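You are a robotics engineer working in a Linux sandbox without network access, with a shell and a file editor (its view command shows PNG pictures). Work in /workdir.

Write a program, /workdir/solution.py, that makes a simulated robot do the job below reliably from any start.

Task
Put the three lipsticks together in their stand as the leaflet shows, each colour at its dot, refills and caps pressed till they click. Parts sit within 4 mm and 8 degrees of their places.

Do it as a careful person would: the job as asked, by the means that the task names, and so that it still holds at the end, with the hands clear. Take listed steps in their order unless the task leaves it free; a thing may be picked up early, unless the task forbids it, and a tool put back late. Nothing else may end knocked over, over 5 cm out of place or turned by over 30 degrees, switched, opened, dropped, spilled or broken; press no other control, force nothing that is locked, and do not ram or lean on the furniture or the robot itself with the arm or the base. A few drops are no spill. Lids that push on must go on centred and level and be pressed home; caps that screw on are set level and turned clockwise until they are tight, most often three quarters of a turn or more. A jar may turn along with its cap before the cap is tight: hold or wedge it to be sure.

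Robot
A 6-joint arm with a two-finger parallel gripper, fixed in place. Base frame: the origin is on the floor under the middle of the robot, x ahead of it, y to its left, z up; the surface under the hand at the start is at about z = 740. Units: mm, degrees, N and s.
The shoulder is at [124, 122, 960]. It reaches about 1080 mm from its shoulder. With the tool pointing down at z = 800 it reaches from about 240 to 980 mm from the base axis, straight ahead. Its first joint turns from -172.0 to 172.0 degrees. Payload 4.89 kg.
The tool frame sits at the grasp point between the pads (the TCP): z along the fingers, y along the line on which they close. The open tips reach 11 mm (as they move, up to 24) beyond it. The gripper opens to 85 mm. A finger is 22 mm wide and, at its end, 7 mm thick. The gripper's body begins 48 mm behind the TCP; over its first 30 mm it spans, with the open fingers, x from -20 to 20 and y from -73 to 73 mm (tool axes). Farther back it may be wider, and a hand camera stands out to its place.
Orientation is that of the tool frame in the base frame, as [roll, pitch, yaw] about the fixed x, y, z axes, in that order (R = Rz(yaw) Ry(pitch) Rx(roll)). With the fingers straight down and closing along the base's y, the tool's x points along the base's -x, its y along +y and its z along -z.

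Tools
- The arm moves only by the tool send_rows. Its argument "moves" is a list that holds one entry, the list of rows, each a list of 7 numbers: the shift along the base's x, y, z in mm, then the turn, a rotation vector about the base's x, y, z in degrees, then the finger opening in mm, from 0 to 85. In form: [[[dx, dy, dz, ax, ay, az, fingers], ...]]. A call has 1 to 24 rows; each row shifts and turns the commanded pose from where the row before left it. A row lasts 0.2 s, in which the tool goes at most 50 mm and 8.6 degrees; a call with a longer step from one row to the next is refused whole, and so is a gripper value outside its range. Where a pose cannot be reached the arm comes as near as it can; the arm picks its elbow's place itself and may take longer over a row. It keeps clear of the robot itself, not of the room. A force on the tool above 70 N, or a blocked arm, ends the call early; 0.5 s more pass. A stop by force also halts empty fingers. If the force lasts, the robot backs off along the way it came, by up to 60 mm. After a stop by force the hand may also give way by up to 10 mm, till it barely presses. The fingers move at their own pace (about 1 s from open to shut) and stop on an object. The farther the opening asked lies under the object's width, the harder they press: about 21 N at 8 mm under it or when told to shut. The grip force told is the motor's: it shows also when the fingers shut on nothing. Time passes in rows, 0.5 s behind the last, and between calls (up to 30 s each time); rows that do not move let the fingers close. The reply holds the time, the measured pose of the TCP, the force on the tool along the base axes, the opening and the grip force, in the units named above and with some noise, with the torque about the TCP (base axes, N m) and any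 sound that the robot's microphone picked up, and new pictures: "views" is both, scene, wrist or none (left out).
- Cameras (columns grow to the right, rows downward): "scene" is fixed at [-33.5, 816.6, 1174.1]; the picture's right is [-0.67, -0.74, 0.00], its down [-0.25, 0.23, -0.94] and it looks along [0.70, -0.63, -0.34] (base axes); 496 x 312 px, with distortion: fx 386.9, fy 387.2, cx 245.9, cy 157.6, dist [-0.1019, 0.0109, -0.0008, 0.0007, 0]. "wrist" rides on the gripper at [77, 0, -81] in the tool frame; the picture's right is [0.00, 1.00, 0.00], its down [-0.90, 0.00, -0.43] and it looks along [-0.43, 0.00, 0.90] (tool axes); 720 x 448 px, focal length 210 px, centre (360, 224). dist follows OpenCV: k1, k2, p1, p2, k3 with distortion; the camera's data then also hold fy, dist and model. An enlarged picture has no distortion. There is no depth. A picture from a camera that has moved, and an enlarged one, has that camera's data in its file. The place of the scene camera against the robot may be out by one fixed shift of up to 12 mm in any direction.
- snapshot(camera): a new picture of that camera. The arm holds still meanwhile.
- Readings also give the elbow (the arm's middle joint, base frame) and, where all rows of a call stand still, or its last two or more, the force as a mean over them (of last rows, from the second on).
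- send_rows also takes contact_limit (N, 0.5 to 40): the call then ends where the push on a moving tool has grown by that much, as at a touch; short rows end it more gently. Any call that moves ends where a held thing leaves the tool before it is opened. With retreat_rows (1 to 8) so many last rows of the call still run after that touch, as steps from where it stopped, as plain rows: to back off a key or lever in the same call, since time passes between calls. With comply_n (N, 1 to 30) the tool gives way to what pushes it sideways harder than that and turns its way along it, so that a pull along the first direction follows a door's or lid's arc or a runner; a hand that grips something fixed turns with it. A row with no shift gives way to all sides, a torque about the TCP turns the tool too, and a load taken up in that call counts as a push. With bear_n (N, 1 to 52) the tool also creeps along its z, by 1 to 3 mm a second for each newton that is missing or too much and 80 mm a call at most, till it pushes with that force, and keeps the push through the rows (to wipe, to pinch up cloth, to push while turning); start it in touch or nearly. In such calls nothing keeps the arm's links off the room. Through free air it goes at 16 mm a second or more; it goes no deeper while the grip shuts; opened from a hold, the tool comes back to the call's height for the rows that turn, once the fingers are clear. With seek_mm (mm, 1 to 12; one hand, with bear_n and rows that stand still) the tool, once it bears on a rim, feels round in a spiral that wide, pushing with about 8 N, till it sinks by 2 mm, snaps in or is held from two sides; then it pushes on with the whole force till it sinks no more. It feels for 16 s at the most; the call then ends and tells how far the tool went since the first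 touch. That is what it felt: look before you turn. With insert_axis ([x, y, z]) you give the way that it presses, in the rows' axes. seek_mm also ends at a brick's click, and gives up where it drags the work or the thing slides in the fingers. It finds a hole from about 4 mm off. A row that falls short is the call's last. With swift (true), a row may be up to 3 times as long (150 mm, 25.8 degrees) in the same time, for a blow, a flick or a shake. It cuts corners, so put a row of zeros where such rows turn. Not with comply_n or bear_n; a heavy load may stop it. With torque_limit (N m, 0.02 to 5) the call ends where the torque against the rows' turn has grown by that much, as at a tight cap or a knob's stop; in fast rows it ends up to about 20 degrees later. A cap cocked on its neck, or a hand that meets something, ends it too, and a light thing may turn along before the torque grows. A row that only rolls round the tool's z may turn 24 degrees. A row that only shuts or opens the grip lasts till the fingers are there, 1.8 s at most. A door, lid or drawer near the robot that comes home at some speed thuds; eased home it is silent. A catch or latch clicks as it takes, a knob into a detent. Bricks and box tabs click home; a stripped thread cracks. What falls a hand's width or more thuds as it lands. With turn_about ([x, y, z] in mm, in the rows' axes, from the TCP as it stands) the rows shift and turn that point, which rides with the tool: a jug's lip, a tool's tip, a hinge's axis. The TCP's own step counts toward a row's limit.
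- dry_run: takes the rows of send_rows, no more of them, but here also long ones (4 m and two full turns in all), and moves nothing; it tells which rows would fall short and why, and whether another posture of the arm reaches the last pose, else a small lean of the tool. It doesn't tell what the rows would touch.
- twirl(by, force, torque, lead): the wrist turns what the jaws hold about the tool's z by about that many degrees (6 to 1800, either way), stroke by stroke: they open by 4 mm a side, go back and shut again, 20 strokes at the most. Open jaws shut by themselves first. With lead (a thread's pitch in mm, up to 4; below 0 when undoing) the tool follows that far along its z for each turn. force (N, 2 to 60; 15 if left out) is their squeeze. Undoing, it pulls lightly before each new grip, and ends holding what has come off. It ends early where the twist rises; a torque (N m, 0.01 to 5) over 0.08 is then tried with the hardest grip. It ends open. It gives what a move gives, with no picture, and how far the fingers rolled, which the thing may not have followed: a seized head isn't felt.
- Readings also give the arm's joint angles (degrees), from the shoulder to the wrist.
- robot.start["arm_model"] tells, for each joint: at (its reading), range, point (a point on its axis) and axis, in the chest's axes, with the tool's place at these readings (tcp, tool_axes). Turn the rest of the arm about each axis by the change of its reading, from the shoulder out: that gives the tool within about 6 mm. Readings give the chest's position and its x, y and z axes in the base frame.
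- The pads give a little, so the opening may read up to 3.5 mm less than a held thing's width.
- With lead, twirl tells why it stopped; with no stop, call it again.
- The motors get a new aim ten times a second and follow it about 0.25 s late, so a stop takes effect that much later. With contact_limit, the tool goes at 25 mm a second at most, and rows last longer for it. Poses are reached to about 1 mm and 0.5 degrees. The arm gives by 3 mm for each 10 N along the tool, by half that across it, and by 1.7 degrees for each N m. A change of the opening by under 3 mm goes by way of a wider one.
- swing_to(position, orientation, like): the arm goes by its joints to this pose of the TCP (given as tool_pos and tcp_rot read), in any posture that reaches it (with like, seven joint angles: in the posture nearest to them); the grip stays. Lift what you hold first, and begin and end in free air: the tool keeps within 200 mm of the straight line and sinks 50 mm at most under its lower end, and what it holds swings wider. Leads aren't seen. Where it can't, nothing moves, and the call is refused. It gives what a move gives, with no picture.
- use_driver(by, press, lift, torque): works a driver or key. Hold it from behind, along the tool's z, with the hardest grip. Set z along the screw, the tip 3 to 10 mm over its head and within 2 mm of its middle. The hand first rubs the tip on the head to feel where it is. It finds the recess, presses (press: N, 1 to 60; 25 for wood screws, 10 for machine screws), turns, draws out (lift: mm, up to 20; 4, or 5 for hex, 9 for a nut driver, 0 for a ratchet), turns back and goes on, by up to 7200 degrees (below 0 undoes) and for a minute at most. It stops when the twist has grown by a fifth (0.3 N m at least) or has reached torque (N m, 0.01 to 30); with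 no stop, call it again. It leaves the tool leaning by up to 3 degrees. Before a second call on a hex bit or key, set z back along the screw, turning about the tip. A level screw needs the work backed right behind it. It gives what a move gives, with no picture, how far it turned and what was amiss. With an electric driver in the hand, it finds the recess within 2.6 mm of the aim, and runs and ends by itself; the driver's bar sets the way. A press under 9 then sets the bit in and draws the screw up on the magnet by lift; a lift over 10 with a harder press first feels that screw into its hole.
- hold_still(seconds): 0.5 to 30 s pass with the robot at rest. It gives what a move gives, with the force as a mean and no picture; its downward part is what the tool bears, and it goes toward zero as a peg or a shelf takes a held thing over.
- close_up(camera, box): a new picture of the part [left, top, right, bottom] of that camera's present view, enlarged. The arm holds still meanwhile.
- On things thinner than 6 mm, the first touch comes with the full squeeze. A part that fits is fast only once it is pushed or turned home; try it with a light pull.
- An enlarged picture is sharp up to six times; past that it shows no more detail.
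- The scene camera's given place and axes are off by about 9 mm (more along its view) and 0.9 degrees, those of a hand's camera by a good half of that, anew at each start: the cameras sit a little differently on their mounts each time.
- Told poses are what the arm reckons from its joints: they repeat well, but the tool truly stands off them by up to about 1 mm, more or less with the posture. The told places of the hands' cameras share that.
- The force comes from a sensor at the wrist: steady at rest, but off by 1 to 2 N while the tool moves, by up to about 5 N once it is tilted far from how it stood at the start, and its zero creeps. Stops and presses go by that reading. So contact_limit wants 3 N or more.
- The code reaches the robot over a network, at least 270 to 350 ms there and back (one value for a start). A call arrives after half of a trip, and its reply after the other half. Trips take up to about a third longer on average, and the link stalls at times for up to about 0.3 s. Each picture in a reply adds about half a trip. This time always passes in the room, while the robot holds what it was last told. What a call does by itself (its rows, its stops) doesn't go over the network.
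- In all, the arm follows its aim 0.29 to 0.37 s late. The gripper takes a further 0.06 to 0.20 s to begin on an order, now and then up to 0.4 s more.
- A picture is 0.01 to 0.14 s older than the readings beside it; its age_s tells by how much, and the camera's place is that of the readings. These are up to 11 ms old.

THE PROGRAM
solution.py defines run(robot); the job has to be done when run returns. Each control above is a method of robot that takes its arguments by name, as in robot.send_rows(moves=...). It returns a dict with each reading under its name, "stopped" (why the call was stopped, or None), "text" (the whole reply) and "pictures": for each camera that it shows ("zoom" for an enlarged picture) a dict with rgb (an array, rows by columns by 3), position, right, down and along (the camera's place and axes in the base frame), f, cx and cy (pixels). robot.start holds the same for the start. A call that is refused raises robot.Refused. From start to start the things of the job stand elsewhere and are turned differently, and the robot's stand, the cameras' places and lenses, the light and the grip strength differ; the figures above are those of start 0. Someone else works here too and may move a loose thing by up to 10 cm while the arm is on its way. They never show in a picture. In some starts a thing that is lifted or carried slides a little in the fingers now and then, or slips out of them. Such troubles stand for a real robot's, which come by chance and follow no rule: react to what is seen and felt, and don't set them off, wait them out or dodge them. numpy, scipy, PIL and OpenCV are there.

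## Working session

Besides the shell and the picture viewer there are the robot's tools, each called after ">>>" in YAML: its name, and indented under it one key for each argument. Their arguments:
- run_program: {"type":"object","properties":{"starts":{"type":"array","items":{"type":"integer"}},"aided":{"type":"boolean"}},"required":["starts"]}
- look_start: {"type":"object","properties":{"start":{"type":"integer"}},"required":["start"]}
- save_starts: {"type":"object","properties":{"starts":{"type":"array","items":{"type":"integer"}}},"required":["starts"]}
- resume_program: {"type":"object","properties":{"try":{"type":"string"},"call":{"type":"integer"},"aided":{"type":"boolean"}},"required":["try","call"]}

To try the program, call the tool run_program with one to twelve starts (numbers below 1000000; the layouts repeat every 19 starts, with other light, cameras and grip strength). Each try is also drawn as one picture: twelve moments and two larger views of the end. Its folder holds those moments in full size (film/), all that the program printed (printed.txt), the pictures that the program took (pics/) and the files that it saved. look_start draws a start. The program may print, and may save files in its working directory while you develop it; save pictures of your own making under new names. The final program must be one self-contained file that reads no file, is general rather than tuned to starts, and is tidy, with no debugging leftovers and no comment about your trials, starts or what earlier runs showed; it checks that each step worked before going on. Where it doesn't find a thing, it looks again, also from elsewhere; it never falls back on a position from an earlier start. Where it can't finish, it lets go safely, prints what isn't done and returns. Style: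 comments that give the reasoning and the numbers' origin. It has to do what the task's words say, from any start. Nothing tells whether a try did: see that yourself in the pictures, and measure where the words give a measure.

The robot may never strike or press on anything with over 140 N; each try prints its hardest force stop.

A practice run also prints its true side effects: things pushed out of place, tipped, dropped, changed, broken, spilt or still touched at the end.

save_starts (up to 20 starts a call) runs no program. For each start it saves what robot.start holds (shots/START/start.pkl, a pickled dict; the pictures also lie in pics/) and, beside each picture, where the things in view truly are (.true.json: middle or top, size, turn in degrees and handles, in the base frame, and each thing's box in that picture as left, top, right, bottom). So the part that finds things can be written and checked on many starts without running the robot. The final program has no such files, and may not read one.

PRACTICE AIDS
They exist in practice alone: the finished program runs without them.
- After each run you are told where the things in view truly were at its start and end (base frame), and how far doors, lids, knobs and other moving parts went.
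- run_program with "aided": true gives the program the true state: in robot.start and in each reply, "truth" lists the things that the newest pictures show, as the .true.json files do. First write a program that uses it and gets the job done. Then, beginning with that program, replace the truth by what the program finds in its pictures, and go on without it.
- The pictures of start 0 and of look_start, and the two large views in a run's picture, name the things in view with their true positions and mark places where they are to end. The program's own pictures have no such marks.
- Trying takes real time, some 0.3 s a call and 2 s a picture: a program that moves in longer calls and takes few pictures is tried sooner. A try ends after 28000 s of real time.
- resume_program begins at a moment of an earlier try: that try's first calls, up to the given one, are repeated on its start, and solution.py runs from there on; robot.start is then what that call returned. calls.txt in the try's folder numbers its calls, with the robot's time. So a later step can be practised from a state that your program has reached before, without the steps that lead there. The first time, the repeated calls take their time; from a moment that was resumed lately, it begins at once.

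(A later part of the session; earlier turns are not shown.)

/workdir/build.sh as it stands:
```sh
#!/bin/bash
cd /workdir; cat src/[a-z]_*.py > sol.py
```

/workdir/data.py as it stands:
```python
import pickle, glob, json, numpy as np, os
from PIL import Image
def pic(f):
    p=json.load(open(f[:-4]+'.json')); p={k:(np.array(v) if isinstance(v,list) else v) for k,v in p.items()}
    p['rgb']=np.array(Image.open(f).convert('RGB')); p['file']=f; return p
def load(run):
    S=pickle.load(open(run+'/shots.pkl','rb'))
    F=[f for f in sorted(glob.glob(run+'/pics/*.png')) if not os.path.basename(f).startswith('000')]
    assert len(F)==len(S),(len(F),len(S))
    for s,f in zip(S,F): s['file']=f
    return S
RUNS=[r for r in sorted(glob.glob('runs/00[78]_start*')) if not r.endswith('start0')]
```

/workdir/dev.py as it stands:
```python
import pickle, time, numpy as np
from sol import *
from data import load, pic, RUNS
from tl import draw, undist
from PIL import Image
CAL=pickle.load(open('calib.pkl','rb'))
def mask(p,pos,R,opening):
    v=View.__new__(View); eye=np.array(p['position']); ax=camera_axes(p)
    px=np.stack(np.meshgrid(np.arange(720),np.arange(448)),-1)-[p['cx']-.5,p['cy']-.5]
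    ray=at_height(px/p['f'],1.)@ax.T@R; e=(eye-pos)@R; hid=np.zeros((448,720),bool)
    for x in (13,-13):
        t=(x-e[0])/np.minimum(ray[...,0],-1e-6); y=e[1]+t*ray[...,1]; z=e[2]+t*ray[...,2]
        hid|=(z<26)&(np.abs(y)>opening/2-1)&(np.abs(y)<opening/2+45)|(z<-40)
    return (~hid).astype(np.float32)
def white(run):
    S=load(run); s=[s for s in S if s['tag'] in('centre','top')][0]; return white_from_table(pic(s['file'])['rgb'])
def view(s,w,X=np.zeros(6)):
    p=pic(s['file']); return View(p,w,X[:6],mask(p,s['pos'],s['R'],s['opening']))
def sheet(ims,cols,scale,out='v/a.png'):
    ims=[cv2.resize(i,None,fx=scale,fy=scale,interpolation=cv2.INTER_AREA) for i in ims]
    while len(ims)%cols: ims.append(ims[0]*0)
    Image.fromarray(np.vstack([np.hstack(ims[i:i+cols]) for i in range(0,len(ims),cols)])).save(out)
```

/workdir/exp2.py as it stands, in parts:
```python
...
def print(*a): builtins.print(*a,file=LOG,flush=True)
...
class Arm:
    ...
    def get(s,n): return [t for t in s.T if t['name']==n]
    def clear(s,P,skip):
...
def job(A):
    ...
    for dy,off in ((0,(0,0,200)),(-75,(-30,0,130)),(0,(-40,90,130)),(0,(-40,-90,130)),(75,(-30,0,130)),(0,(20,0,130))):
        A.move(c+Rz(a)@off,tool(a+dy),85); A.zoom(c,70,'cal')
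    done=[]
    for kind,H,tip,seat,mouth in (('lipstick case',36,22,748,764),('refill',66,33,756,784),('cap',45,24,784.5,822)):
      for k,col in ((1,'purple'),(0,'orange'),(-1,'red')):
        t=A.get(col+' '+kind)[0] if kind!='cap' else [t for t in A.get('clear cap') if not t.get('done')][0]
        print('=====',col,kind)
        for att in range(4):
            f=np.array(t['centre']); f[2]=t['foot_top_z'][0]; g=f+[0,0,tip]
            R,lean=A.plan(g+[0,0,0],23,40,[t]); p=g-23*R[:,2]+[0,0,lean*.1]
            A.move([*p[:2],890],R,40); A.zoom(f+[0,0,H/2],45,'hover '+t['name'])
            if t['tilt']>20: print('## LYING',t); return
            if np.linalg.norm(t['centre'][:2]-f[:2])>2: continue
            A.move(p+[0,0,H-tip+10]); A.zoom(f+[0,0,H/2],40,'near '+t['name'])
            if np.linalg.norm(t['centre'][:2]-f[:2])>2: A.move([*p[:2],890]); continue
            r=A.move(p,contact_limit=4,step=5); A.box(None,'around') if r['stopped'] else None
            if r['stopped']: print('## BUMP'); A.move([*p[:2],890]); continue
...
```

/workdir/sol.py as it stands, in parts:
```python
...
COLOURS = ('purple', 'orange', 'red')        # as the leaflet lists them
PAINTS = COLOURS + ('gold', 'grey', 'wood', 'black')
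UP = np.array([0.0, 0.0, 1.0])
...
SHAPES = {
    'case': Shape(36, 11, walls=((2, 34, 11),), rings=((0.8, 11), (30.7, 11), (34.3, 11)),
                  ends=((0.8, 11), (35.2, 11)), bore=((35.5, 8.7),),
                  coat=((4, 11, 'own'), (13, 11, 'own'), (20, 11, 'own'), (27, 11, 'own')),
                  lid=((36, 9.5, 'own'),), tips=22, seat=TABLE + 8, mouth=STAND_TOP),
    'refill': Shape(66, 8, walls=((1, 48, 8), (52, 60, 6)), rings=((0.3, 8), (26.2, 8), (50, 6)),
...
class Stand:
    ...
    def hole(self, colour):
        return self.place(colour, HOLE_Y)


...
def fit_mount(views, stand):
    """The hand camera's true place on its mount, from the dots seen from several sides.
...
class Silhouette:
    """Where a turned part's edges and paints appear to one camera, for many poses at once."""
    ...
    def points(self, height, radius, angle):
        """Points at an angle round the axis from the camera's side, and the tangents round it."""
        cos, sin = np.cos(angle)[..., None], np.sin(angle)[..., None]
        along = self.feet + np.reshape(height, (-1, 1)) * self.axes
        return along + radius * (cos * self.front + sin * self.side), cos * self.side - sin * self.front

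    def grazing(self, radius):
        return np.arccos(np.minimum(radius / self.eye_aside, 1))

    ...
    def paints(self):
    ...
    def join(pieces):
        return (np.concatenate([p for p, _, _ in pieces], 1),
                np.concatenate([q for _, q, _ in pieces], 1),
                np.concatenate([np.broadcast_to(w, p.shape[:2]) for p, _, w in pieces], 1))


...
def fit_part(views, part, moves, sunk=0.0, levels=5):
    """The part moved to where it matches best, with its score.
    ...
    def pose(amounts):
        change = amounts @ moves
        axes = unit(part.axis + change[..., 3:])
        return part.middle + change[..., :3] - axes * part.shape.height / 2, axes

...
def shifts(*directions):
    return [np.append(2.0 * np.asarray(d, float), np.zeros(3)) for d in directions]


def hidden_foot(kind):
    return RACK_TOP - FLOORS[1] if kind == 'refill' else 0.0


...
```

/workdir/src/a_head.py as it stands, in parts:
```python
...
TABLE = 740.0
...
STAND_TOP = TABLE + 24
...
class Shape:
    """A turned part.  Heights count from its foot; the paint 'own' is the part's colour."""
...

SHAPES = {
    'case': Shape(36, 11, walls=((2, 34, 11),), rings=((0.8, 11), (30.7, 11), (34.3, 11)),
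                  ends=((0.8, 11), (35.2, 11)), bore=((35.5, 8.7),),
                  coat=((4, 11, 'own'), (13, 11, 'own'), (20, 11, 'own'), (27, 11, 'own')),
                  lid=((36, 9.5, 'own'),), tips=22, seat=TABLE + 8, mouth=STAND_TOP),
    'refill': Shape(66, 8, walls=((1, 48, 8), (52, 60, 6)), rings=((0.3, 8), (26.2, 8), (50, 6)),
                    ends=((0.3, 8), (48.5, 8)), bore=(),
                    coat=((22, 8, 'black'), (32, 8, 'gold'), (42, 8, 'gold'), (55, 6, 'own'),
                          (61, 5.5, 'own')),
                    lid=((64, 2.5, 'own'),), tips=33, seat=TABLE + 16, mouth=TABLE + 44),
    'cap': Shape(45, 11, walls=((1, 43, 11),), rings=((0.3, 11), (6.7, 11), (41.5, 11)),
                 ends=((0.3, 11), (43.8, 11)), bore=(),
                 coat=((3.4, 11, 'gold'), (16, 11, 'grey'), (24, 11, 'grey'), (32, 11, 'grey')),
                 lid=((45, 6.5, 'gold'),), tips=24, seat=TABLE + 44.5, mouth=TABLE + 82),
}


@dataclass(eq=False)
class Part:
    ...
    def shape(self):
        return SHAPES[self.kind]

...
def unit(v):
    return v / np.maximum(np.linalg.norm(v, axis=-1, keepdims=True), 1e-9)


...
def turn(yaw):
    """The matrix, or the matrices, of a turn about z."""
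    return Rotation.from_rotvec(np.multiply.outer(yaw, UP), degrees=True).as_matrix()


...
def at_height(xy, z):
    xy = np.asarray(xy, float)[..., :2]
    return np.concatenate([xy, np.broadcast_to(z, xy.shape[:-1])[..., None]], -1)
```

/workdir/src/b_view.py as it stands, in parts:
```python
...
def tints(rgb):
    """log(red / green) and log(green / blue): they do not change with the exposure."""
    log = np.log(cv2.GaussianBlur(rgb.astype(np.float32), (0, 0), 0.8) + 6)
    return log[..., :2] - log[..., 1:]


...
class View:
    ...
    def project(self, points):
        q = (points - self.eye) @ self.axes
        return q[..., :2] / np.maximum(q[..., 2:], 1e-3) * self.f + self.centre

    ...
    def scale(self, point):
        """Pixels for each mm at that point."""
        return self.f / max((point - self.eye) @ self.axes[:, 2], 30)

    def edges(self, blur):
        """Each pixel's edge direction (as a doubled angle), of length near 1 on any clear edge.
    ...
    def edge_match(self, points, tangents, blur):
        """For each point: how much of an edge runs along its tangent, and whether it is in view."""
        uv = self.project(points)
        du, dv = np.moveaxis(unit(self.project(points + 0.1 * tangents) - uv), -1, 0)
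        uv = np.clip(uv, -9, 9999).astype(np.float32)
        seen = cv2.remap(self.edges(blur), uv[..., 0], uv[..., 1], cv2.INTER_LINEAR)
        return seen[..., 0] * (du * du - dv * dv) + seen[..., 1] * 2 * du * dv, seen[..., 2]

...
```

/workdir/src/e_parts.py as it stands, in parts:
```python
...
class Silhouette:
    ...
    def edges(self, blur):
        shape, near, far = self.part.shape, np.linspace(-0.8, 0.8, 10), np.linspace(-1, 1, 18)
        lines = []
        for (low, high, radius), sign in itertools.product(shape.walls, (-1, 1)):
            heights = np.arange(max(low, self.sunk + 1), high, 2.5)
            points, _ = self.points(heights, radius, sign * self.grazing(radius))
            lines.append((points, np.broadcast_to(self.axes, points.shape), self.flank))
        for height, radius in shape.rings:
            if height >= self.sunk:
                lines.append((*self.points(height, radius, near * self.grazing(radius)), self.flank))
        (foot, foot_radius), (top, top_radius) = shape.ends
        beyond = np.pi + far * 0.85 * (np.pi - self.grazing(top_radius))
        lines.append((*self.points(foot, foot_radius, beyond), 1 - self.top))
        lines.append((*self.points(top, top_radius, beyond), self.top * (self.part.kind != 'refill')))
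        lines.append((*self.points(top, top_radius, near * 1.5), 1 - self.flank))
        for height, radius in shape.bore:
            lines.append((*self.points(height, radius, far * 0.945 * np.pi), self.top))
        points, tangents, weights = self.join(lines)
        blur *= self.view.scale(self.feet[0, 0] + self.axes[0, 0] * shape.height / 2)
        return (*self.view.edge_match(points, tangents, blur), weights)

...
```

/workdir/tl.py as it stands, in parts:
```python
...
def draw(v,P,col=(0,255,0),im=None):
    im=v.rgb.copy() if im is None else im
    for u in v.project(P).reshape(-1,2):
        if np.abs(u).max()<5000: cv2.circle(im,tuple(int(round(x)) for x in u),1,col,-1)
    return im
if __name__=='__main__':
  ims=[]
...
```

```bash
cd /workdir; cat > t.py <<'E'
from dev import *
np.set_printoptions(linewidth=200,suppress=True)
res={k:[] for k in SHAPES}; ims=[]
def outline(v,p,sunk=0):
    got=[]
    o=v.edge_match
    v.edge_match=lambda P,T,b:(got.append(P),o(P,T,b))[1]
    w=Silhouette(v,p,p.foot[None],p.axis,sunk).edges(1)[2]; del v.edge_match
    return draw(v,got[0][0][w[0]>.3])
if __name__=='__main__':
  for run in RUNS:
    S=load(run); w=white(run)
    st=Stand(CAL[run][1],('red','orange','purple')); X,st,_=fit_mount([view(s,w) for s in S if s['tag']=='cal'],st)
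    I=[i for i,s in enumerate(S) if s['tag'].startswith('over')]
    for n,i in enumerate(I):
        h,ne,ov,do=S[i-2:i+2]; name=ov['tag'][5:]; kind=name.split()[-1]; col=name.split()[0]
        t=min([t for t in ne['T'] if t['name']==name],key=lambda t:np.linalg.norm(np.array(t['centre'][:2])-ne['pos'][:2]))
        p0=Part(kind,col,np.array([*t['centre'][:2],t['foot_top_z'][0]])+[2,-1.5,0]); sk=hidden_foot(kind)
        vh,vn,vo,vd=[view(s,w,X) for s in (h,ne,ov,do)]
        xy=shifts((1,0,0),(0,1,0)); xyz=shifts(*np.eye(3))
        a=fit_part([vh],p0,xy,sk,6); b=fit_part([vn],p0,xy,sk,6); c=fit_part([vh,vn],p0,xyz,sk,6); e=fit_part([vn],p0,xyz,sk,6)
        R=ov['R']; tt=[t for t in ov['T'] if t.get('held')][0]; q0=Part(kind,col,np.array(tt['centre'])-[0,0,p0.shape.height/2])
        fw=unit(np.cross(R[:,1],UP)); q=fit_part([vo],q0,shifts(fw,R[:,1]),0,6); q2=fit_part([vo],q0,shifts(fw,R[:,1],UP)+[np.r_[0,0,0,fw*.05]],0,6)
        colr=COLOURS[n%3]; seat=at_height(st.hole(colr),p0.shape.seat); sk={'case':16,'refill':28,'cap':0}[kind]
        d=fit_part([vd],Part(kind,col,seat),xy,sk,6); d2=fit_part([vd],Part(kind,col,seat),shifts(UP),sk,6)
        Rn=ne['R']
        res[kind].append([a.score,b.score,q.score,d.score,*((b.foot-a.foot)@Rn)[:2],c.foot[2]-p0.foot[2],e.foot[2]-p0.foot[2],*((q.foot-q0.foot)@R)[:2],*((q2.foot-q.foot)@R),np.degrees(q2.axis@fw),*((d.foot-seat)@turn(st.pose[2]))[:2],d2.foot[2]-seat[2]])
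        if run==RUNS[3] and n%3==1: ims+=[outline(vn,b,hidden_foot(kind)),outline(vo,q2),outline(vd,d,sk)]
  print('        s_hov s_near s_hand s_done | near-hov x y | z2 z1 | hand-truth x y | free-fixed x y z tilt | done x y z')
  for k,r in res.items():
    r=np.array(r); print(k)
    for nm,f in (('mean',np.mean),('std',np.std),('min',np.min),('max',np.max)): print(f'{nm:5}',' '.join(f'{x:6.2f}' for x in f(r,0)))
  sheet(ims,3,.75)
E
time python3 t.py
```

```text
        s_hov s_near s_hand s_done | near-hov x y | z2 z1 | hand-truth x y | free-fixed x y z tilt | done x y z
case
mean    0.39   0.47   0.33   0.34  -0.01  -0.00  -0.93  -1.60   0.13   0.18  -0.62  -0.07   1.33   0.95   0.06   0.18  -0.20
std     0.08   0.05   0.05   0.05   0.24   0.18   0.75   0.75   0.61   0.54   1.46   0.51   1.37   1.89   0.42   0.38   0.82
min     0.25   0.39   0.20   0.27  -0.42  -0.30  -2.38  -3.25  -0.94  -0.69  -1.80  -2.56  -4.34  -0.27  -0.64  -0.31  -1.50
max     0.52   0.58   0.43   0.44   0.41   0.34   0.62   0.00   1.94   1.25   6.58   0.25   4.31   7.80   1.15   0.98   2.06
refill
mean    0.50   0.51   0.34   0.41  -0.06  -0.07  -3.41  -4.02  -0.40  -0.03  -2.15   0.07   3.32  -0.62  -0.47   0.31   0.05
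std     0.04   0.04   0.04   0.08   0.30   0.15   1.68   1.91   0.67   0.67   1.13   0.36   2.19   0.95   1.25   0.62   1.95
min     0.42   0.42   0.22   0.26  -0.48  -0.47  -7.25  -9.00  -1.56  -1.31  -4.04  -0.76  -0.77  -3.84  -2.84  -0.82  -3.19
max     0.56   0.57   0.41   0.53   1.24   0.20  -1.12  -1.50   1.31   1.50  -0.02   1.56   6.62   0.90   2.07   1.63   5.62
cap
mean    0.55   0.61   0.44   0.37  -0.09   0.02  -0.08  -0.27  -0.34   0.12  -0.49  -0.02   0.73   0.32  -0.21   0.41   0.72
std     0.13   0.12   0.04   0.05   0.28   0.20   0.82   1.03   0.52   0.43   1.10   0.05   1.39   1.57   0.39   0.48   0.75
min     0.16   0.19   0.37   0.30  -0.77  -0.32  -3.12  -5.00  -1.25  -0.63  -4.98  -0.14  -0.87  -2.95  -0.93  -0.65  -0.56
max     0.73   0.74   0.53   0.47   0.47   0.34   1.25   0.81   0.94   0.88   0.97   0.07   5.63   7.37   0.51   1.37   2.50
real	1m40.067s
user	1m38.000s
sys	0m1.089s
```

View /workdir/v/a.png

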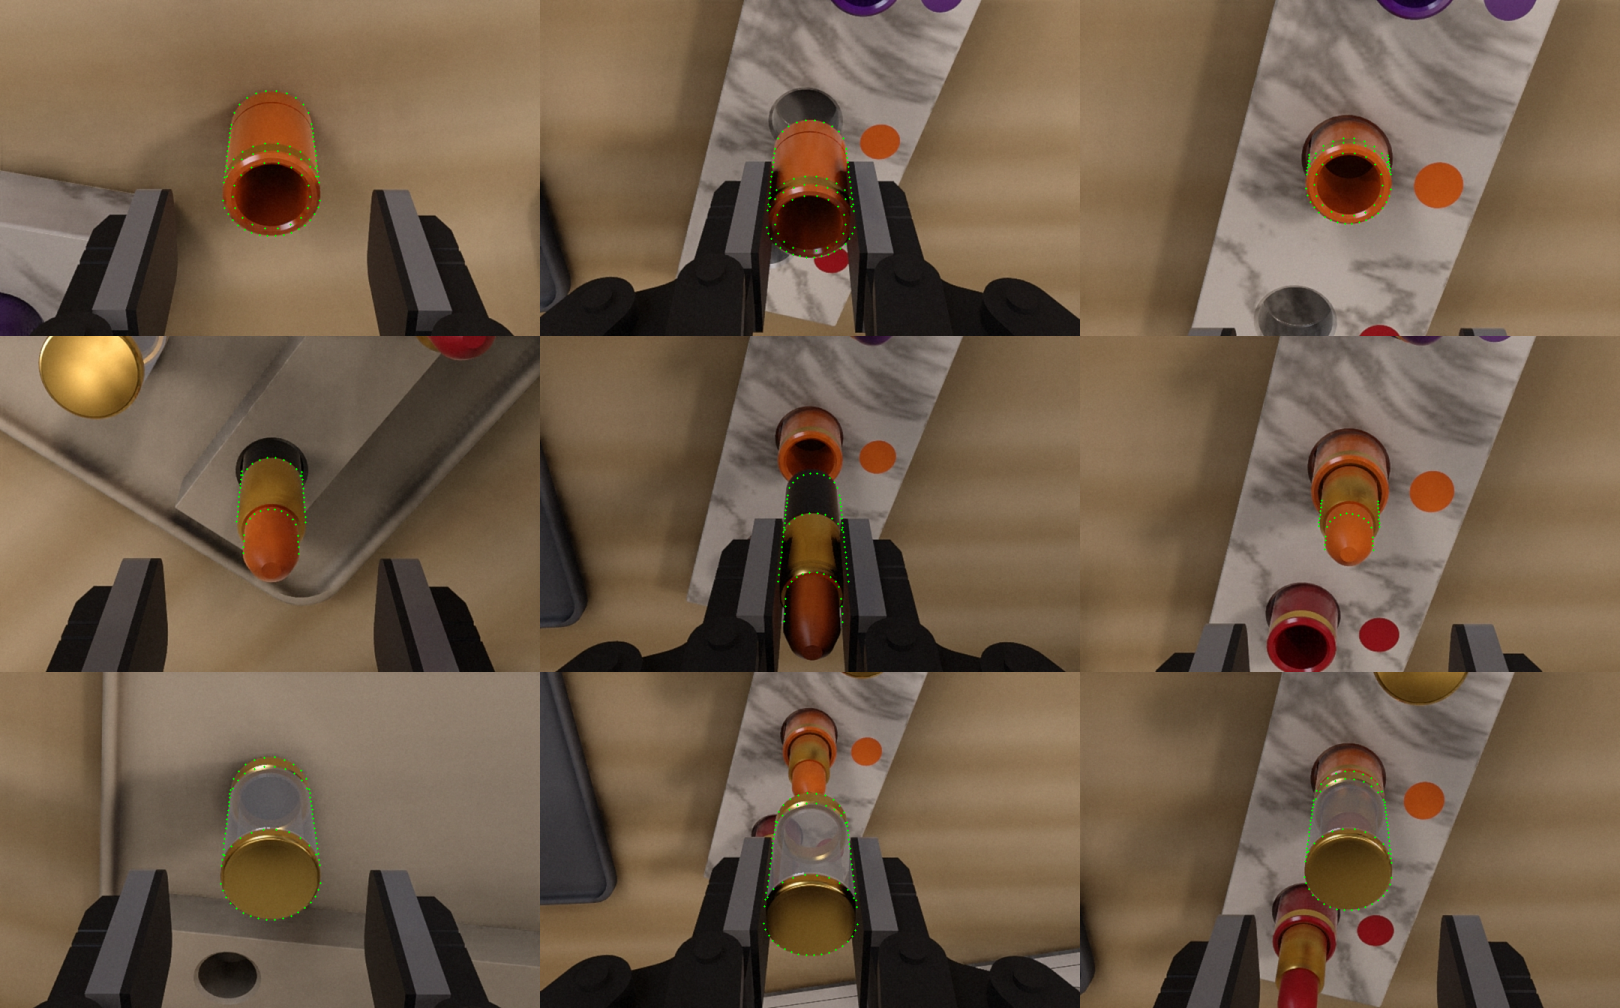

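```bash
cd /workdir; cat > mk.py <<'E'
from dev import *
D=[]
for run in RUNS:
    S=load(run); w=white(run)
    st=Stand(CAL[run][1],('red','orange','purple')); X,st,_=fit_mount([view(s,w) for s in S if s['tag']=='cal'],st)
    I=[i for i,s in enumerate(S) if s['tag'].startswith('over')]
    for n,i in enumerate(I):
        h,ne,ov,do=S[i-2:i+2]; name=ov['tag'][5:]; kind=name.split()[-1]; col=name.split()[0]
        t=min([t for t in ne['T'] if t['name']==name],key=lambda t:np.linalg.norm(np.array(t['centre'][:2])-ne['pos'][:2]))
        tt=[t for t in ov['T'] if t.get('held')][0]; H=SHAPES[kind].height
        f=np.array([*t['centre'][:2],t['foot_top_z'][0]]); g=np.array(tt['centre'])-[0,0,H/2]
        sl=lambda s:{k:s[k] for k in ('file','pos','R','opening')}
        D.append(dict(run=run,w=w,X=X,kind=kind,col=col,hover=(sl(h),f),near=(sl(ne),f),over=(sl(ov),g),done=(sl(do),at_height(st.hole(COLOURS[n%3]),SHAPES[kind].seat)),stand=st.pose))
pickle.dump(D,open('D.pkl','wb'))
E
python3 mk.py; cat > t.py <<'E'
from dev import *
D=pickle.load(open('D.pkl','rb')); xy=shifts((1,0,0),(0,1,0))
prof={}
Z=np.arange(-3,70,.1); RR=np.arange(-1.5,1.5,.05)
for d in D:
  for tag in ('near','over'):
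    s,f=d[tag]; v=view(s,d['w'],d['X']); sk=hidden_foot(d['kind']) if tag=='near' else 0
    p=fit_part([v],Part(d['kind'],d['col'],f),xy,sk,6); S=Silhouette(v,p,p.foot[None],UP,0); sh=p.shape; b=.3*v.scale(p.middle)
    def add(k,m): prof.setdefault((d['kind'],tag,k),[]).append(m)
    for nm,lo,hi,r in {'case':[('wall',2,20,11)],'refill':[('base',2 if tag=='over' else 20,25,8),('sleeve',27,46,8),('bullet',52,59,6)],'cap':[('ring',1,6,11),('body',8,23,11)]}[d['kind']]:
        hs=np.linspace(lo,hi,8); add(nm+' r='+str(r),[np.mean([v.edge_match(S.points(hs,r+x,sg*S.grazing(r+x))[0],UP,b)[0].mean() for sg in(-1,1)]) for x in RR])
    r=sh.radius
    add('near z',[v.edge_match(*S.points(z,r,np.linspace(-.6,.6,12)*S.grazing(r)),b)[0].mean() for z in Z])
    add('far z',[v.edge_match(*S.points(z,r if d['kind']!='refill' else 3,np.pi+np.linspace(-.7,.7,12)),b)[0].mean() for z in Z])
    if d['kind']=='refill': add('near6 z',[v.edge_match(*S.points(z,6,np.linspace(-.6,.6,12)*S.grazing(6)),b)[0].mean() for z in Z])
    if d['kind']=='case':
        for nm,a in (('bore near',0),('bore side',1.57),('bore far',3.14)): add(nm+' r=8.7',[v.edge_match(*S.points(35.5,8.7+x,a+np.linspace(-.6,.6,12)),b)[0].mean() for x in RR])
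from scipy.signal import find_peaks
for k,m in prof.items():
    m=np.mean(m,0); X=Z if k[2].endswith('z') else RR; i,_=find_peaks(m,height=.13)
    print(k,' '.join(f'{X[j]:.2f}({m[j]:.2f})' for j in i))
E
time python3 t.py
```

```text
('case', 'near', 'wall r=11') 0.00(0.54)
('case', 'near', 'near z') 1.20(0.66) 7.50(0.54) 9.30(0.44) 30.80(0.66) 34.50(0.58) 37.50(0.22) 39.90(0.33)
('case', 'near', 'far z') 31.20(0.37) 34.80(0.72)
('case', 'near', 'bore near r=8.7') -0.25(0.69) 1.20(0.27)
('case', 'near', 'bore side r=8.7') -0.65(0.40) 0.30(0.32)
('case', 'near', 'bore far r=8.7') -0.80(0.66) 0.75(0.15)
('case', 'over', 'wall r=11') -0.05(0.18)
('case', 'over', 'near z') 1.10(0.51) 7.70(0.40) 9.10(0.31) 30.70(0.44) 34.40(0.38) 37.20(0.22) 38.90(0.29)
('case', 'over', 'far z') 32.00(0.19) 33.80(0.16) 35.00(0.57)
('case', 'over', 'bore near r=8.7') -0.25(0.62) 1.15(0.27)
('case', 'over', 'bore side r=8.7') 0.55(0.16)
('case', 'over', 'bore far r=8.7') -0.95(0.34) 0.75(0.20)
('refill', 'near', 'base r=8') -0.15(0.64)
('refill', 'near', 'sleeve r=8') -0.25(0.61)
('refill', 'near', 'bullet r=6') -0.10(0.59)
('refill', 'near', 'near z') 12.70(0.55) 26.20(0.77) 51.70(0.48)
('refill', 'near', 'far z') 2.00(0.25) 4.00(0.14) 31.30(0.21) 33.00(0.18) 64.40(0.59)
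('refill', 'near', 'near6 z') 7.90(0.45) 21.40(0.60) 47.70(0.62) 49.10(0.30)
('refill', 'over', 'base r=8') -0.05(0.27)
('refill', 'over', 'sleeve r=8') -0.10(0.22)
('refill', 'over', 'bullet r=6') 0.00(0.15) 0.80(0.18)
('refill', 'over', 'near z') 0.60(0.54) 26.00(0.50) 50.70(0.28)
('refill', 'over', 'far z') 8.70(0.25) 10.50(0.15) 37.40(0.20) 38.60(0.17)
('refill', 'over', 'near6 z') 22.80(0.50) 48.30(0.35)
('cap', 'near', 'ring r=11') -0.05(0.67)
('cap', 'near', 'body r=11') -1.20(0.15) 0.05(0.79)
('cap', 'near', 'near z') 0.30(0.61) 5.70(0.53) 11.20(0.21) 13.50(0.18) 41.60(0.72) 44.10(0.30) 45.10(0.16) 46.30(0.45)
('cap', 'near', 'far z') 0.20(0.28) 2.80(0.18) 7.10(0.13) 43.80(0.73)
('cap', 'over', 'ring r=11') -1.00(0.17) 0.05(0.24)
('cap', 'over', 'body r=11') 0.00(0.32)
('cap', 'over', 'near z') 0.30(0.50) 5.90(0.41) 6.30(0.41) 10.20(0.30) 41.50(0.58) 43.80(0.25) 45.60(0.39)
('cap', 'over', 'far z') 1.70(0.24) 3.50(0.17) 5.50(0.29) 16.60(0.13) 43.80(0.52)
real	0m57.321s
user	0m56.965s
sys	0m0.290s
```

```bash
cd /workdir; python3 - <<'E'
s=open('src/a_head.py').read()
a=s.index("SHAPES = {"); b=s.index("@dataclass(eq=False)")
s=s[:a]+'''SHAPES = {
    'case': Shape(36, 11, walls=((2, 34, 11),), rings=((1.1, 11), (30.75, 11), (34.45, 11)),
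                  ends=((1.1, 11), (34.9, 11)), bore=((35.1, 8.2),),
                  coat=((4, 11, 'own'), (13, 11, 'own'), (20, 11, 'own'), (27, 11, 'own')),
                  lid=((36, 9.5, 'own'),), tips=23, seat=TABLE + 8, mouth=STAND_TOP),
    'refill': Shape(66, 7.85, walls=((1, 47, 7.85), (50, 60, 5.9)),
                    rings=((0.4, 7.85), (25.8, 7.85), (48, 6)), ends=((0.4, 7.85), (64.4, 3)),
                    bore=(), coat=((22, 8, 'black'), (32, 8, 'gold'), (42, 8, 'gold'),
                                   (54, 6, 'own'), (60, 5.5, 'own')),
                    lid=((64, 2.5, 'own'),), tips=33, seat=TABLE + 16, mouth=TABLE + 44),
    'cap': Shape(45, 11, walls=((1, 43, 11),), rings=((0.3, 11), (5.8, 11), (41.55, 11)),
                 ends=((0.3, 11), (43.8, 11)), bore=(),
                 coat=((3, 11, 'gold'), (16, 11, 'grey'), (24, 11, 'grey'), (32, 11, 'grey')),
                 lid=((45, 6.5, 'gold'),), tips=24, seat=TABLE + 44.5, mouth=TABLE + 82),
}


'''+s[b:]
open('src/a_head.py','w').write(s)
s=open('src/e_parts.py').read()
a=s.index("        (foot, foot_radius), (top, top_radius)"); b=s.index("        for height, radius in shape.bore")
s=s[:a]+'''        for (height, radius), facing in zip(shape.ends, (1 - self.top, self.top)):
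            beyond = np.pi + far * 0.85 * (np.pi - self.grazing(radius))
            lines.append((*self.points(height, radius, beyond), facing * self.flank))
        all_round = far * 0.945 * np.pi
        lines.append((*self.points(shape.walls[0][1], shape.radius, all_round), 1 - self.flank))
'''+s[b:]
s=s.replace("self.points(height, radius, far * 0.945 * np.pi)","self.points(height, radius, all_round)")
open('src/e_parts.py','w').write(s)
E
./build.sh; cat > t2.py <<'E'
import pickle, numpy as np
A=[];C=[]
for s in range(79):
    st=pickle.load(open(f'shots/{s}/start.pkl','rb')); m=st['arm_model']
    if s==0: print({k:v for k,v in st.items() if k not in('pictures','text')})
    C.append(st['chest position'])
print(np.min(C,0),np.max(C,0))
E
python3 t2.py; cat > t.py <<'E'
from dev import *
D=pickle.load(open('D.pkl','rb')); xy=shifts((1,0,0),(0,1,0)); xyz=shifts(*np.eye(3)); res={k:[] for k in SHAPES}
for d in D:
    kind=d['kind']; sk=hidden_foot(kind); V={t:view(d[t][0],d['w'],d['X']) for t in ('hover','near','over','done')}
    p0=Part(kind,d['col'],d['near'][1]+[2,-1.5,0])
    a=fit_part([V['hover']],p0,xy,sk,6); b=fit_part([V['near']],p0,xy,sk,6); c=fit_part([V['hover'],V['near']],p0,xyz,sk,6)
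    R=d['over'][0]['R']; q0=Part(kind,d['col'],d['over'][1]); fw=unit(np.cross(R[:,1],UP)); vo=V['over']
    q=fit_part([vo],q0,shifts(fw,R[:,1]),0,6); ray=unit(q.middle-vo.eye)
    q2=fit_part([vo],q,shifts(fw*.5,ray)+[np.r_[0,0,0,fw*.05]],0,6)
    seat=d['done'][1]; sk={'case':16,'refill':28,'cap':0}[kind]; e=fit_part([V['done']],Part(kind,d['col'],seat),xy,sk,6); e2=fit_part([V['done']],Part(kind,d['col'],seat),shifts(UP),sk,6)
    res[kind].append([a.score,b.score,q.score,e.score,*((b.foot-a.foot)@d['near'][0]['R'])[:2],c.foot[2]-p0.foot[2],*((q.foot-q0.foot)@R)[:2],*((q2.foot-q.foot)@R)[::2],np.degrees(q2.axis@fw),q2.score-q.score,*((e.foot-seat)@turn(d['stand'][2]))[:2],e2.foot[2]-seat[2]])
    if min(a.score,q.score)<.25: print(d['hover'][0]['file'],kind,round(a.score,2),d['over'][0]['file'],round(q.score,2))
print('       s_hov s_near s_hand s_done | near-hov x y | z2 | hand-truth x y | free-fixed x z tilt gain| done x y z')
for k,r in res.items():
    r=np.array(r); print(k)
    for nm,f in (('mean',np.mean),('std',np.std),('min',np.min),('max',np.max)): print(f'{nm:5}',' '.join(f'{x:6.2f}' for x in f(r,0)))
E
time python3 t.py
```

```text
{'stopped': None, 'clock': 0.0, 'tool_pos': [500.8, -79.6, 1024.0], 'tcp_rot': [-179.9, 0.0, -179.8], 'wrist_force': [0.0, 0.0, 0.0], 'torque': [0.0, 0.0, 0.0], 'opening': 85.1, 'grip_force': 0.0, 'joint angles': [-27.6, -6.4, 0.0, 113.6, 107.3, 90.0, -27.8], 'elbow': [20.8, 27.8, 1381.9], 'chest position': [0.1, 0.3, 960.0], 'chest axes': [[1.0, 0.0004, 0.0], [-0.0004, 1.0, 0.0], [0.0, 0.0, 1.0]], 'arm_model': {'at': [-27.64, -6.37, 0.0, 113.62, 107.28, 90.05, -27.77], 'range': [[-170.0, 170.0], [-95.0, 112.0], [0.0, 0.0], [2.0, 164.0], [-66.0, 273.0], [-170.0, 170.0], [-175.0, 175.0]], 'point': [[60.0, 0.0, 0.0], [124.0, 122.3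, 0.0], [124.0, 122.3, 0.0], [21.5, 28.1, 422.4], [353.1, -145.6, 306.1], [412.0, -33.1, 306.1], [500.6, -79.6, 206.2]], 'axis': [[0.0, 0.0, 1.0], [0.4639, 0.8859, 0.0], [0.0, 0.0, 0.0], [0.4639, 0.8859, 0.0], [-0.4639, -0.8859, 0.0], [-0.8859, 0.4639, -0.0006], [0.0001, -0.001, -1.0]], 'slides': [False, False, False, False, False, False, False], 'tcp': [500.6, -79.7, 64.2], 'tool_axes': [[-1.0, -0.0024, -0.0001], [-0.0024, 1.0, -0.001], [0.0001, -0.001, -1.0]]}}
[-3.000e-01 -3.000e-01  9.597e+02] [2.000e-01 3.000e-01 9.603e+02]
runs/008_start17/pics/054_zoom.png case 0.53 runs/008_start17/pics/064_zoom.png 0.19
runs/008_start17/pics/113_zoom.png refill 0.49 runs/008_start17/pics/122_zoom.png 0.24
runs/008_start17/pics/150_zoom.png cap 0.15 runs/008_start17/pics/159_zoom.png 0.47
       s_hov s_near s_hand s_done | near-hov x y | z2 | hand-truth x y | free-fixed x z tilt gain| done x y z
case
mean    0.40   0.48   0.33   0.36   0.02  -0.00  -0.28   0.14   0.20  -0.21   0.37   0.27   0.01   0.00   0.20   0.09
std     0.09   0.04   0.05   0.05   0.25   0.19   0.63   0.62   0.51   0.39   0.76   1.45   0.01   0.41   0.36   0.82
min     0.26   0.40   0.19   0.29  -0.40  -0.29  -1.50  -1.00  -0.75  -1.08  -0.51  -0.81  -0.01  -0.71  -0.25  -1.06
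max     0.53   0.58   0.43   0.46   0.41   0.41   0.94   1.94   1.00   0.51   3.64   7.28   0.02   1.03   0.99   2.31
refill
mean    0.53   0.60   0.35   0.48  -0.02  -0.05  -0.22  -0.44   0.09  -0.75   1.72   0.83   0.01  -0.75   0.62   2.30
std     0.04   0.04   0.04   0.05   0.32   0.15   0.89   0.62   0.57   1.02   2.08   0.94   0.01   0.82   0.63   0.90
min     0.42   0.52   0.24   0.39  -0.56  -0.42  -3.38  -1.44  -1.19  -4.27  -0.26  -0.18  -0.01  -1.95  -0.48  -0.19
max     0.60   0.66   0.43   0.57   0.71   0.20   0.94   1.19   1.31   0.32   8.72   3.84   0.05   1.51   2.14   3.69
cap
mean    0.54   0.60   0.42   0.36  -0.05   0.02  -0.22  -0.34   0.10  -0.42   0.28  -0.27   0.01  -0.23   0.41   0.74
std     0.13   0.12   0.04   0.05   0.28   0.20   0.67   0.54   0.46   1.75   1.06   1.11   0.01   0.38   0.48   0.76
min     0.15   0.19   0.35   0.29  -0.77  -0.34  -2.25  -1.53  -0.87  -9.02  -1.44  -5.70  -0.02  -0.84  -0.65  -0.62
max     0.73   0.74   0.51   0.45   0.47   0.34   0.94   0.94   0.88   1.70   5.01   0.72   0.03   0.51   1.37   2.50
real	1m14.152s
user	1m13.428s
sys	0m0.531s
```

```bash
cd /workdir; cat > t2.py <<'E'
from dev import *
D=pickle.load(open('D.pkl','rb')); ims=[]
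for d in D:
    for t in ('hover','over'):
        if any(k in d[t][0]['file'] for k in ('17/pics/064','17/pics/150','17/pics/122')):
            v=view(d[t][0],d['w'],d['X']); P=v.paints; ims+=[v.rgb,(np.dstack([P[...,3]+P[...,2],P[...,3]+P[...,1]*.5+P[...,6]*.4,P[...,4]+P[...,0]*.5]).clip(0,1)*255*(.4+.6*v.clear[...,None])).astype(np.uint8)]
sheet(ims[::2]+ims[1::2],3,.6)
E
python3 t2.py
```

```text
(no output)
```

View /workdir/v/a.png

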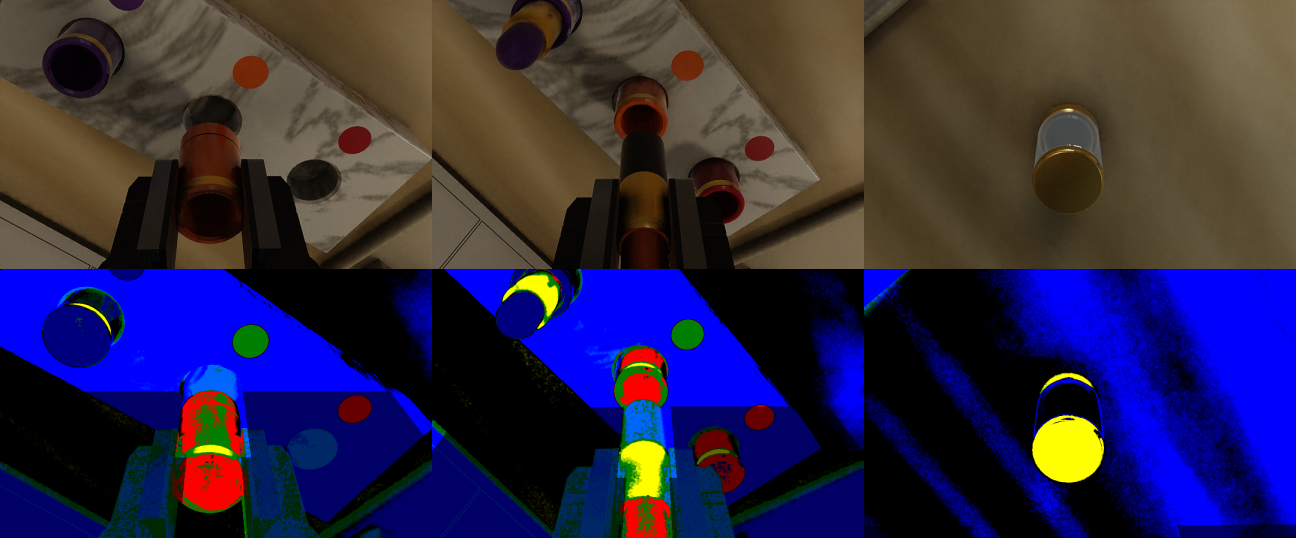

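```bash
cd /workdir; cat > t2.py <<'E'
from dev import *
import collections
D=pickle.load(open('D.pkl','rb')); H=collections.defaultdict(list); xy=shifts((1,0,0),(0,1,0))
for d in D:
    for t in ('hover','near','over','done'):
        v=view(d[t][0],d['w'],d['X']); T=tints(v.rgb)-d['w']; sk={'case':16,'refill':28,'cap':0}[d['kind']] if t=='done' else hidden_foot(d['kind']) if t!='over' else 0
        p=Part(d['kind'],d['col'],d[t][1]); S=Silhouette(v,p,p.foot[None],UP,sk); got=[]
        v.paint_match=lambda P,c:(got.append((P[0],c[0])),(0,0))[1]; S.paints(); P,c=got[0]
        uv=v.project(P).round().astype(int); ok=(uv[:,0]>=0)&(uv[:,0]<720)&(uv[:,1]>=0)&(uv[:,1]<448)
        for k in set(c[ok]): m=ok&(c==k); H[(PAINTS[k],d['kind'],'hand' if t=='over' else 'done' if t=='done' else 'free')].append(np.median(T[uv[m,1],uv[m,0]],0))
for k in sorted(H):
    a,b=np.array(H[k]).T; f=lambda x,n:np.percentile(x,[0,10,50,90,100]).round(n).tolist()
    print(*k,'hue',f(np.degrees(np.arctan2(b,a)),0),'chroma',f(np.hypot(a,b),2)) if k[0]!='grey' else print(*k,'yellow',f(.42*a+.9*b,2),'chroma',f(np.hypot(a,b),2))
E
python3 t2.py
```

```text
black refill free hue [-119.0, 14.0, 57.0, 65.0, 92.0] chroma [0.02, 0.07, 0.15, 0.21, 0.24]
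black refill hand hue [-17.0, 19.0, 48.0, 57.0, 62.0] chroma [0.09, 0.1, 0.17, 0.24, 0.28]
gold cap done hue [69.0, 72.0, 75.0, 76.0, 76.0] chroma [0.62, 0.75, 0.81, 0.88, 0.89]
gold cap free hue [72.0, 73.0, 74.0, 76.0, 77.0] chroma [0.6, 0.72, 0.83, 0.9, 0.96]
gold cap hand hue [71.0, 71.0, 74.0, 76.0, 76.0] chroma [0.65, 0.73, 0.85, 0.91, 0.94]
gold refill done hue [55.0, 59.0, 63.0, 65.0, 66.0] chroma [0.62, 0.66, 0.84, 1.02, 1.1]
gold refill free hue [67.0, 70.0, 72.0, 74.0, 75.0] chroma [0.78, 0.84, 0.94, 1.01, 1.02]
gold refill hand hue [66.0, 69.0, 72.0, 73.0, 74.0] chroma [0.94, 1.0, 1.11, 1.17, 1.19]
grey cap done yellow [-0.14, -0.03, 0.04, 0.11, 0.15] chroma [0.03, 0.04, 0.06, 0.14, 0.16]
grey cap free yellow [-0.25, -0.13, -0.02, 0.05, 0.07] chroma [0.0, 0.01, 0.04, 0.13, 0.25]
grey cap hand yellow [-0.06, -0.02, 0.06, 0.12, 0.15] chroma [0.01, 0.03, 0.06, 0.13, 0.15]
orange case done hue [28.0, 33.0, 38.0, 42.0, 45.0] chroma [0.59, 0.63, 0.67, 0.84, 0.84]
orange case free hue [38.0, 40.0, 49.0, 53.0, 53.0] chroma [0.79, 0.82, 0.97, 1.06, 1.1]
orange case hand hue [22.0, 34.0, 38.0, 46.0, 49.0] chroma [0.72, 0.77, 0.79, 0.99, 1.03]
orange refill done hue [37.0, 47.0, 51.0, 56.0, 56.0] chroma [1.04, 1.12, 1.18, 1.23, 1.24]
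orange refill free hue [35.0, 39.0, 52.0, 54.0, 54.0] chroma [1.08, 1.09, 1.18, 1.21, 1.25]
orange refill hand hue [19.0, 22.0, 32.0, 41.0, 45.0] chroma [0.85, 0.86, 1.05, 1.16, 1.18]
purple case done hue [-64.0, -63.0, -59.0, -53.0, -53.0] chroma [0.26, 0.27, 0.39, 0.5, 0.53]
purple case free hue [-70.0, -64.0, -43.0, -21.0, -14.0] chroma [0.29, 0.34, 0.58, 0.99, 1.12]
purple case hand hue [-67.0, -62.0, -55.0, -52.0, -46.0] chroma [0.54, 0.55, 0.68, 0.78, 0.79]
purple refill done hue [-59.0, -58.0, -55.0, -53.0, -53.0] chroma [1.08, 1.09, 1.15, 1.21, 1.23]
purple refill free hue [-66.0, -61.0, -57.0, -54.0, -53.0] chroma [0.94, 0.97, 1.11, 1.22, 1.32]
purple refill hand hue [-74.0, -71.0, -62.0, -59.0, -54.0] chroma [0.59, 0.6, 0.8, 1.06, 1.18]
red case done hue [-8.0, -4.0, 0.0, 3.0, 4.0] chroma [0.38, 0.41, 0.56, 0.85, 0.92]
red case free hue [4.0, 8.0, 17.0, 28.0, 32.0] chroma [0.58, 0.64, 0.91, 1.13, 1.29]
red case hand hue [-8.0, -4.0, -0.0, 3.0, 6.0] chroma [0.65, 0.71, 0.88, 0.99, 1.08]
red refill done hue [-7.0, -7.0, -3.0, 0.0, 1.0] chroma [1.25, 1.29, 1.36, 1.43, 1.46]
red refill free hue [-9.0, -8.0, -3.0, 0.0, 1.0] chroma [1.05, 1.18, 1.34, 1.43, 1.5]
red refill hand hue [-16.0, -10.0, -3.0, 2.0, 2.0] chroma [0.67, 0.7, 1.06, 1.41, 1.46]
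```

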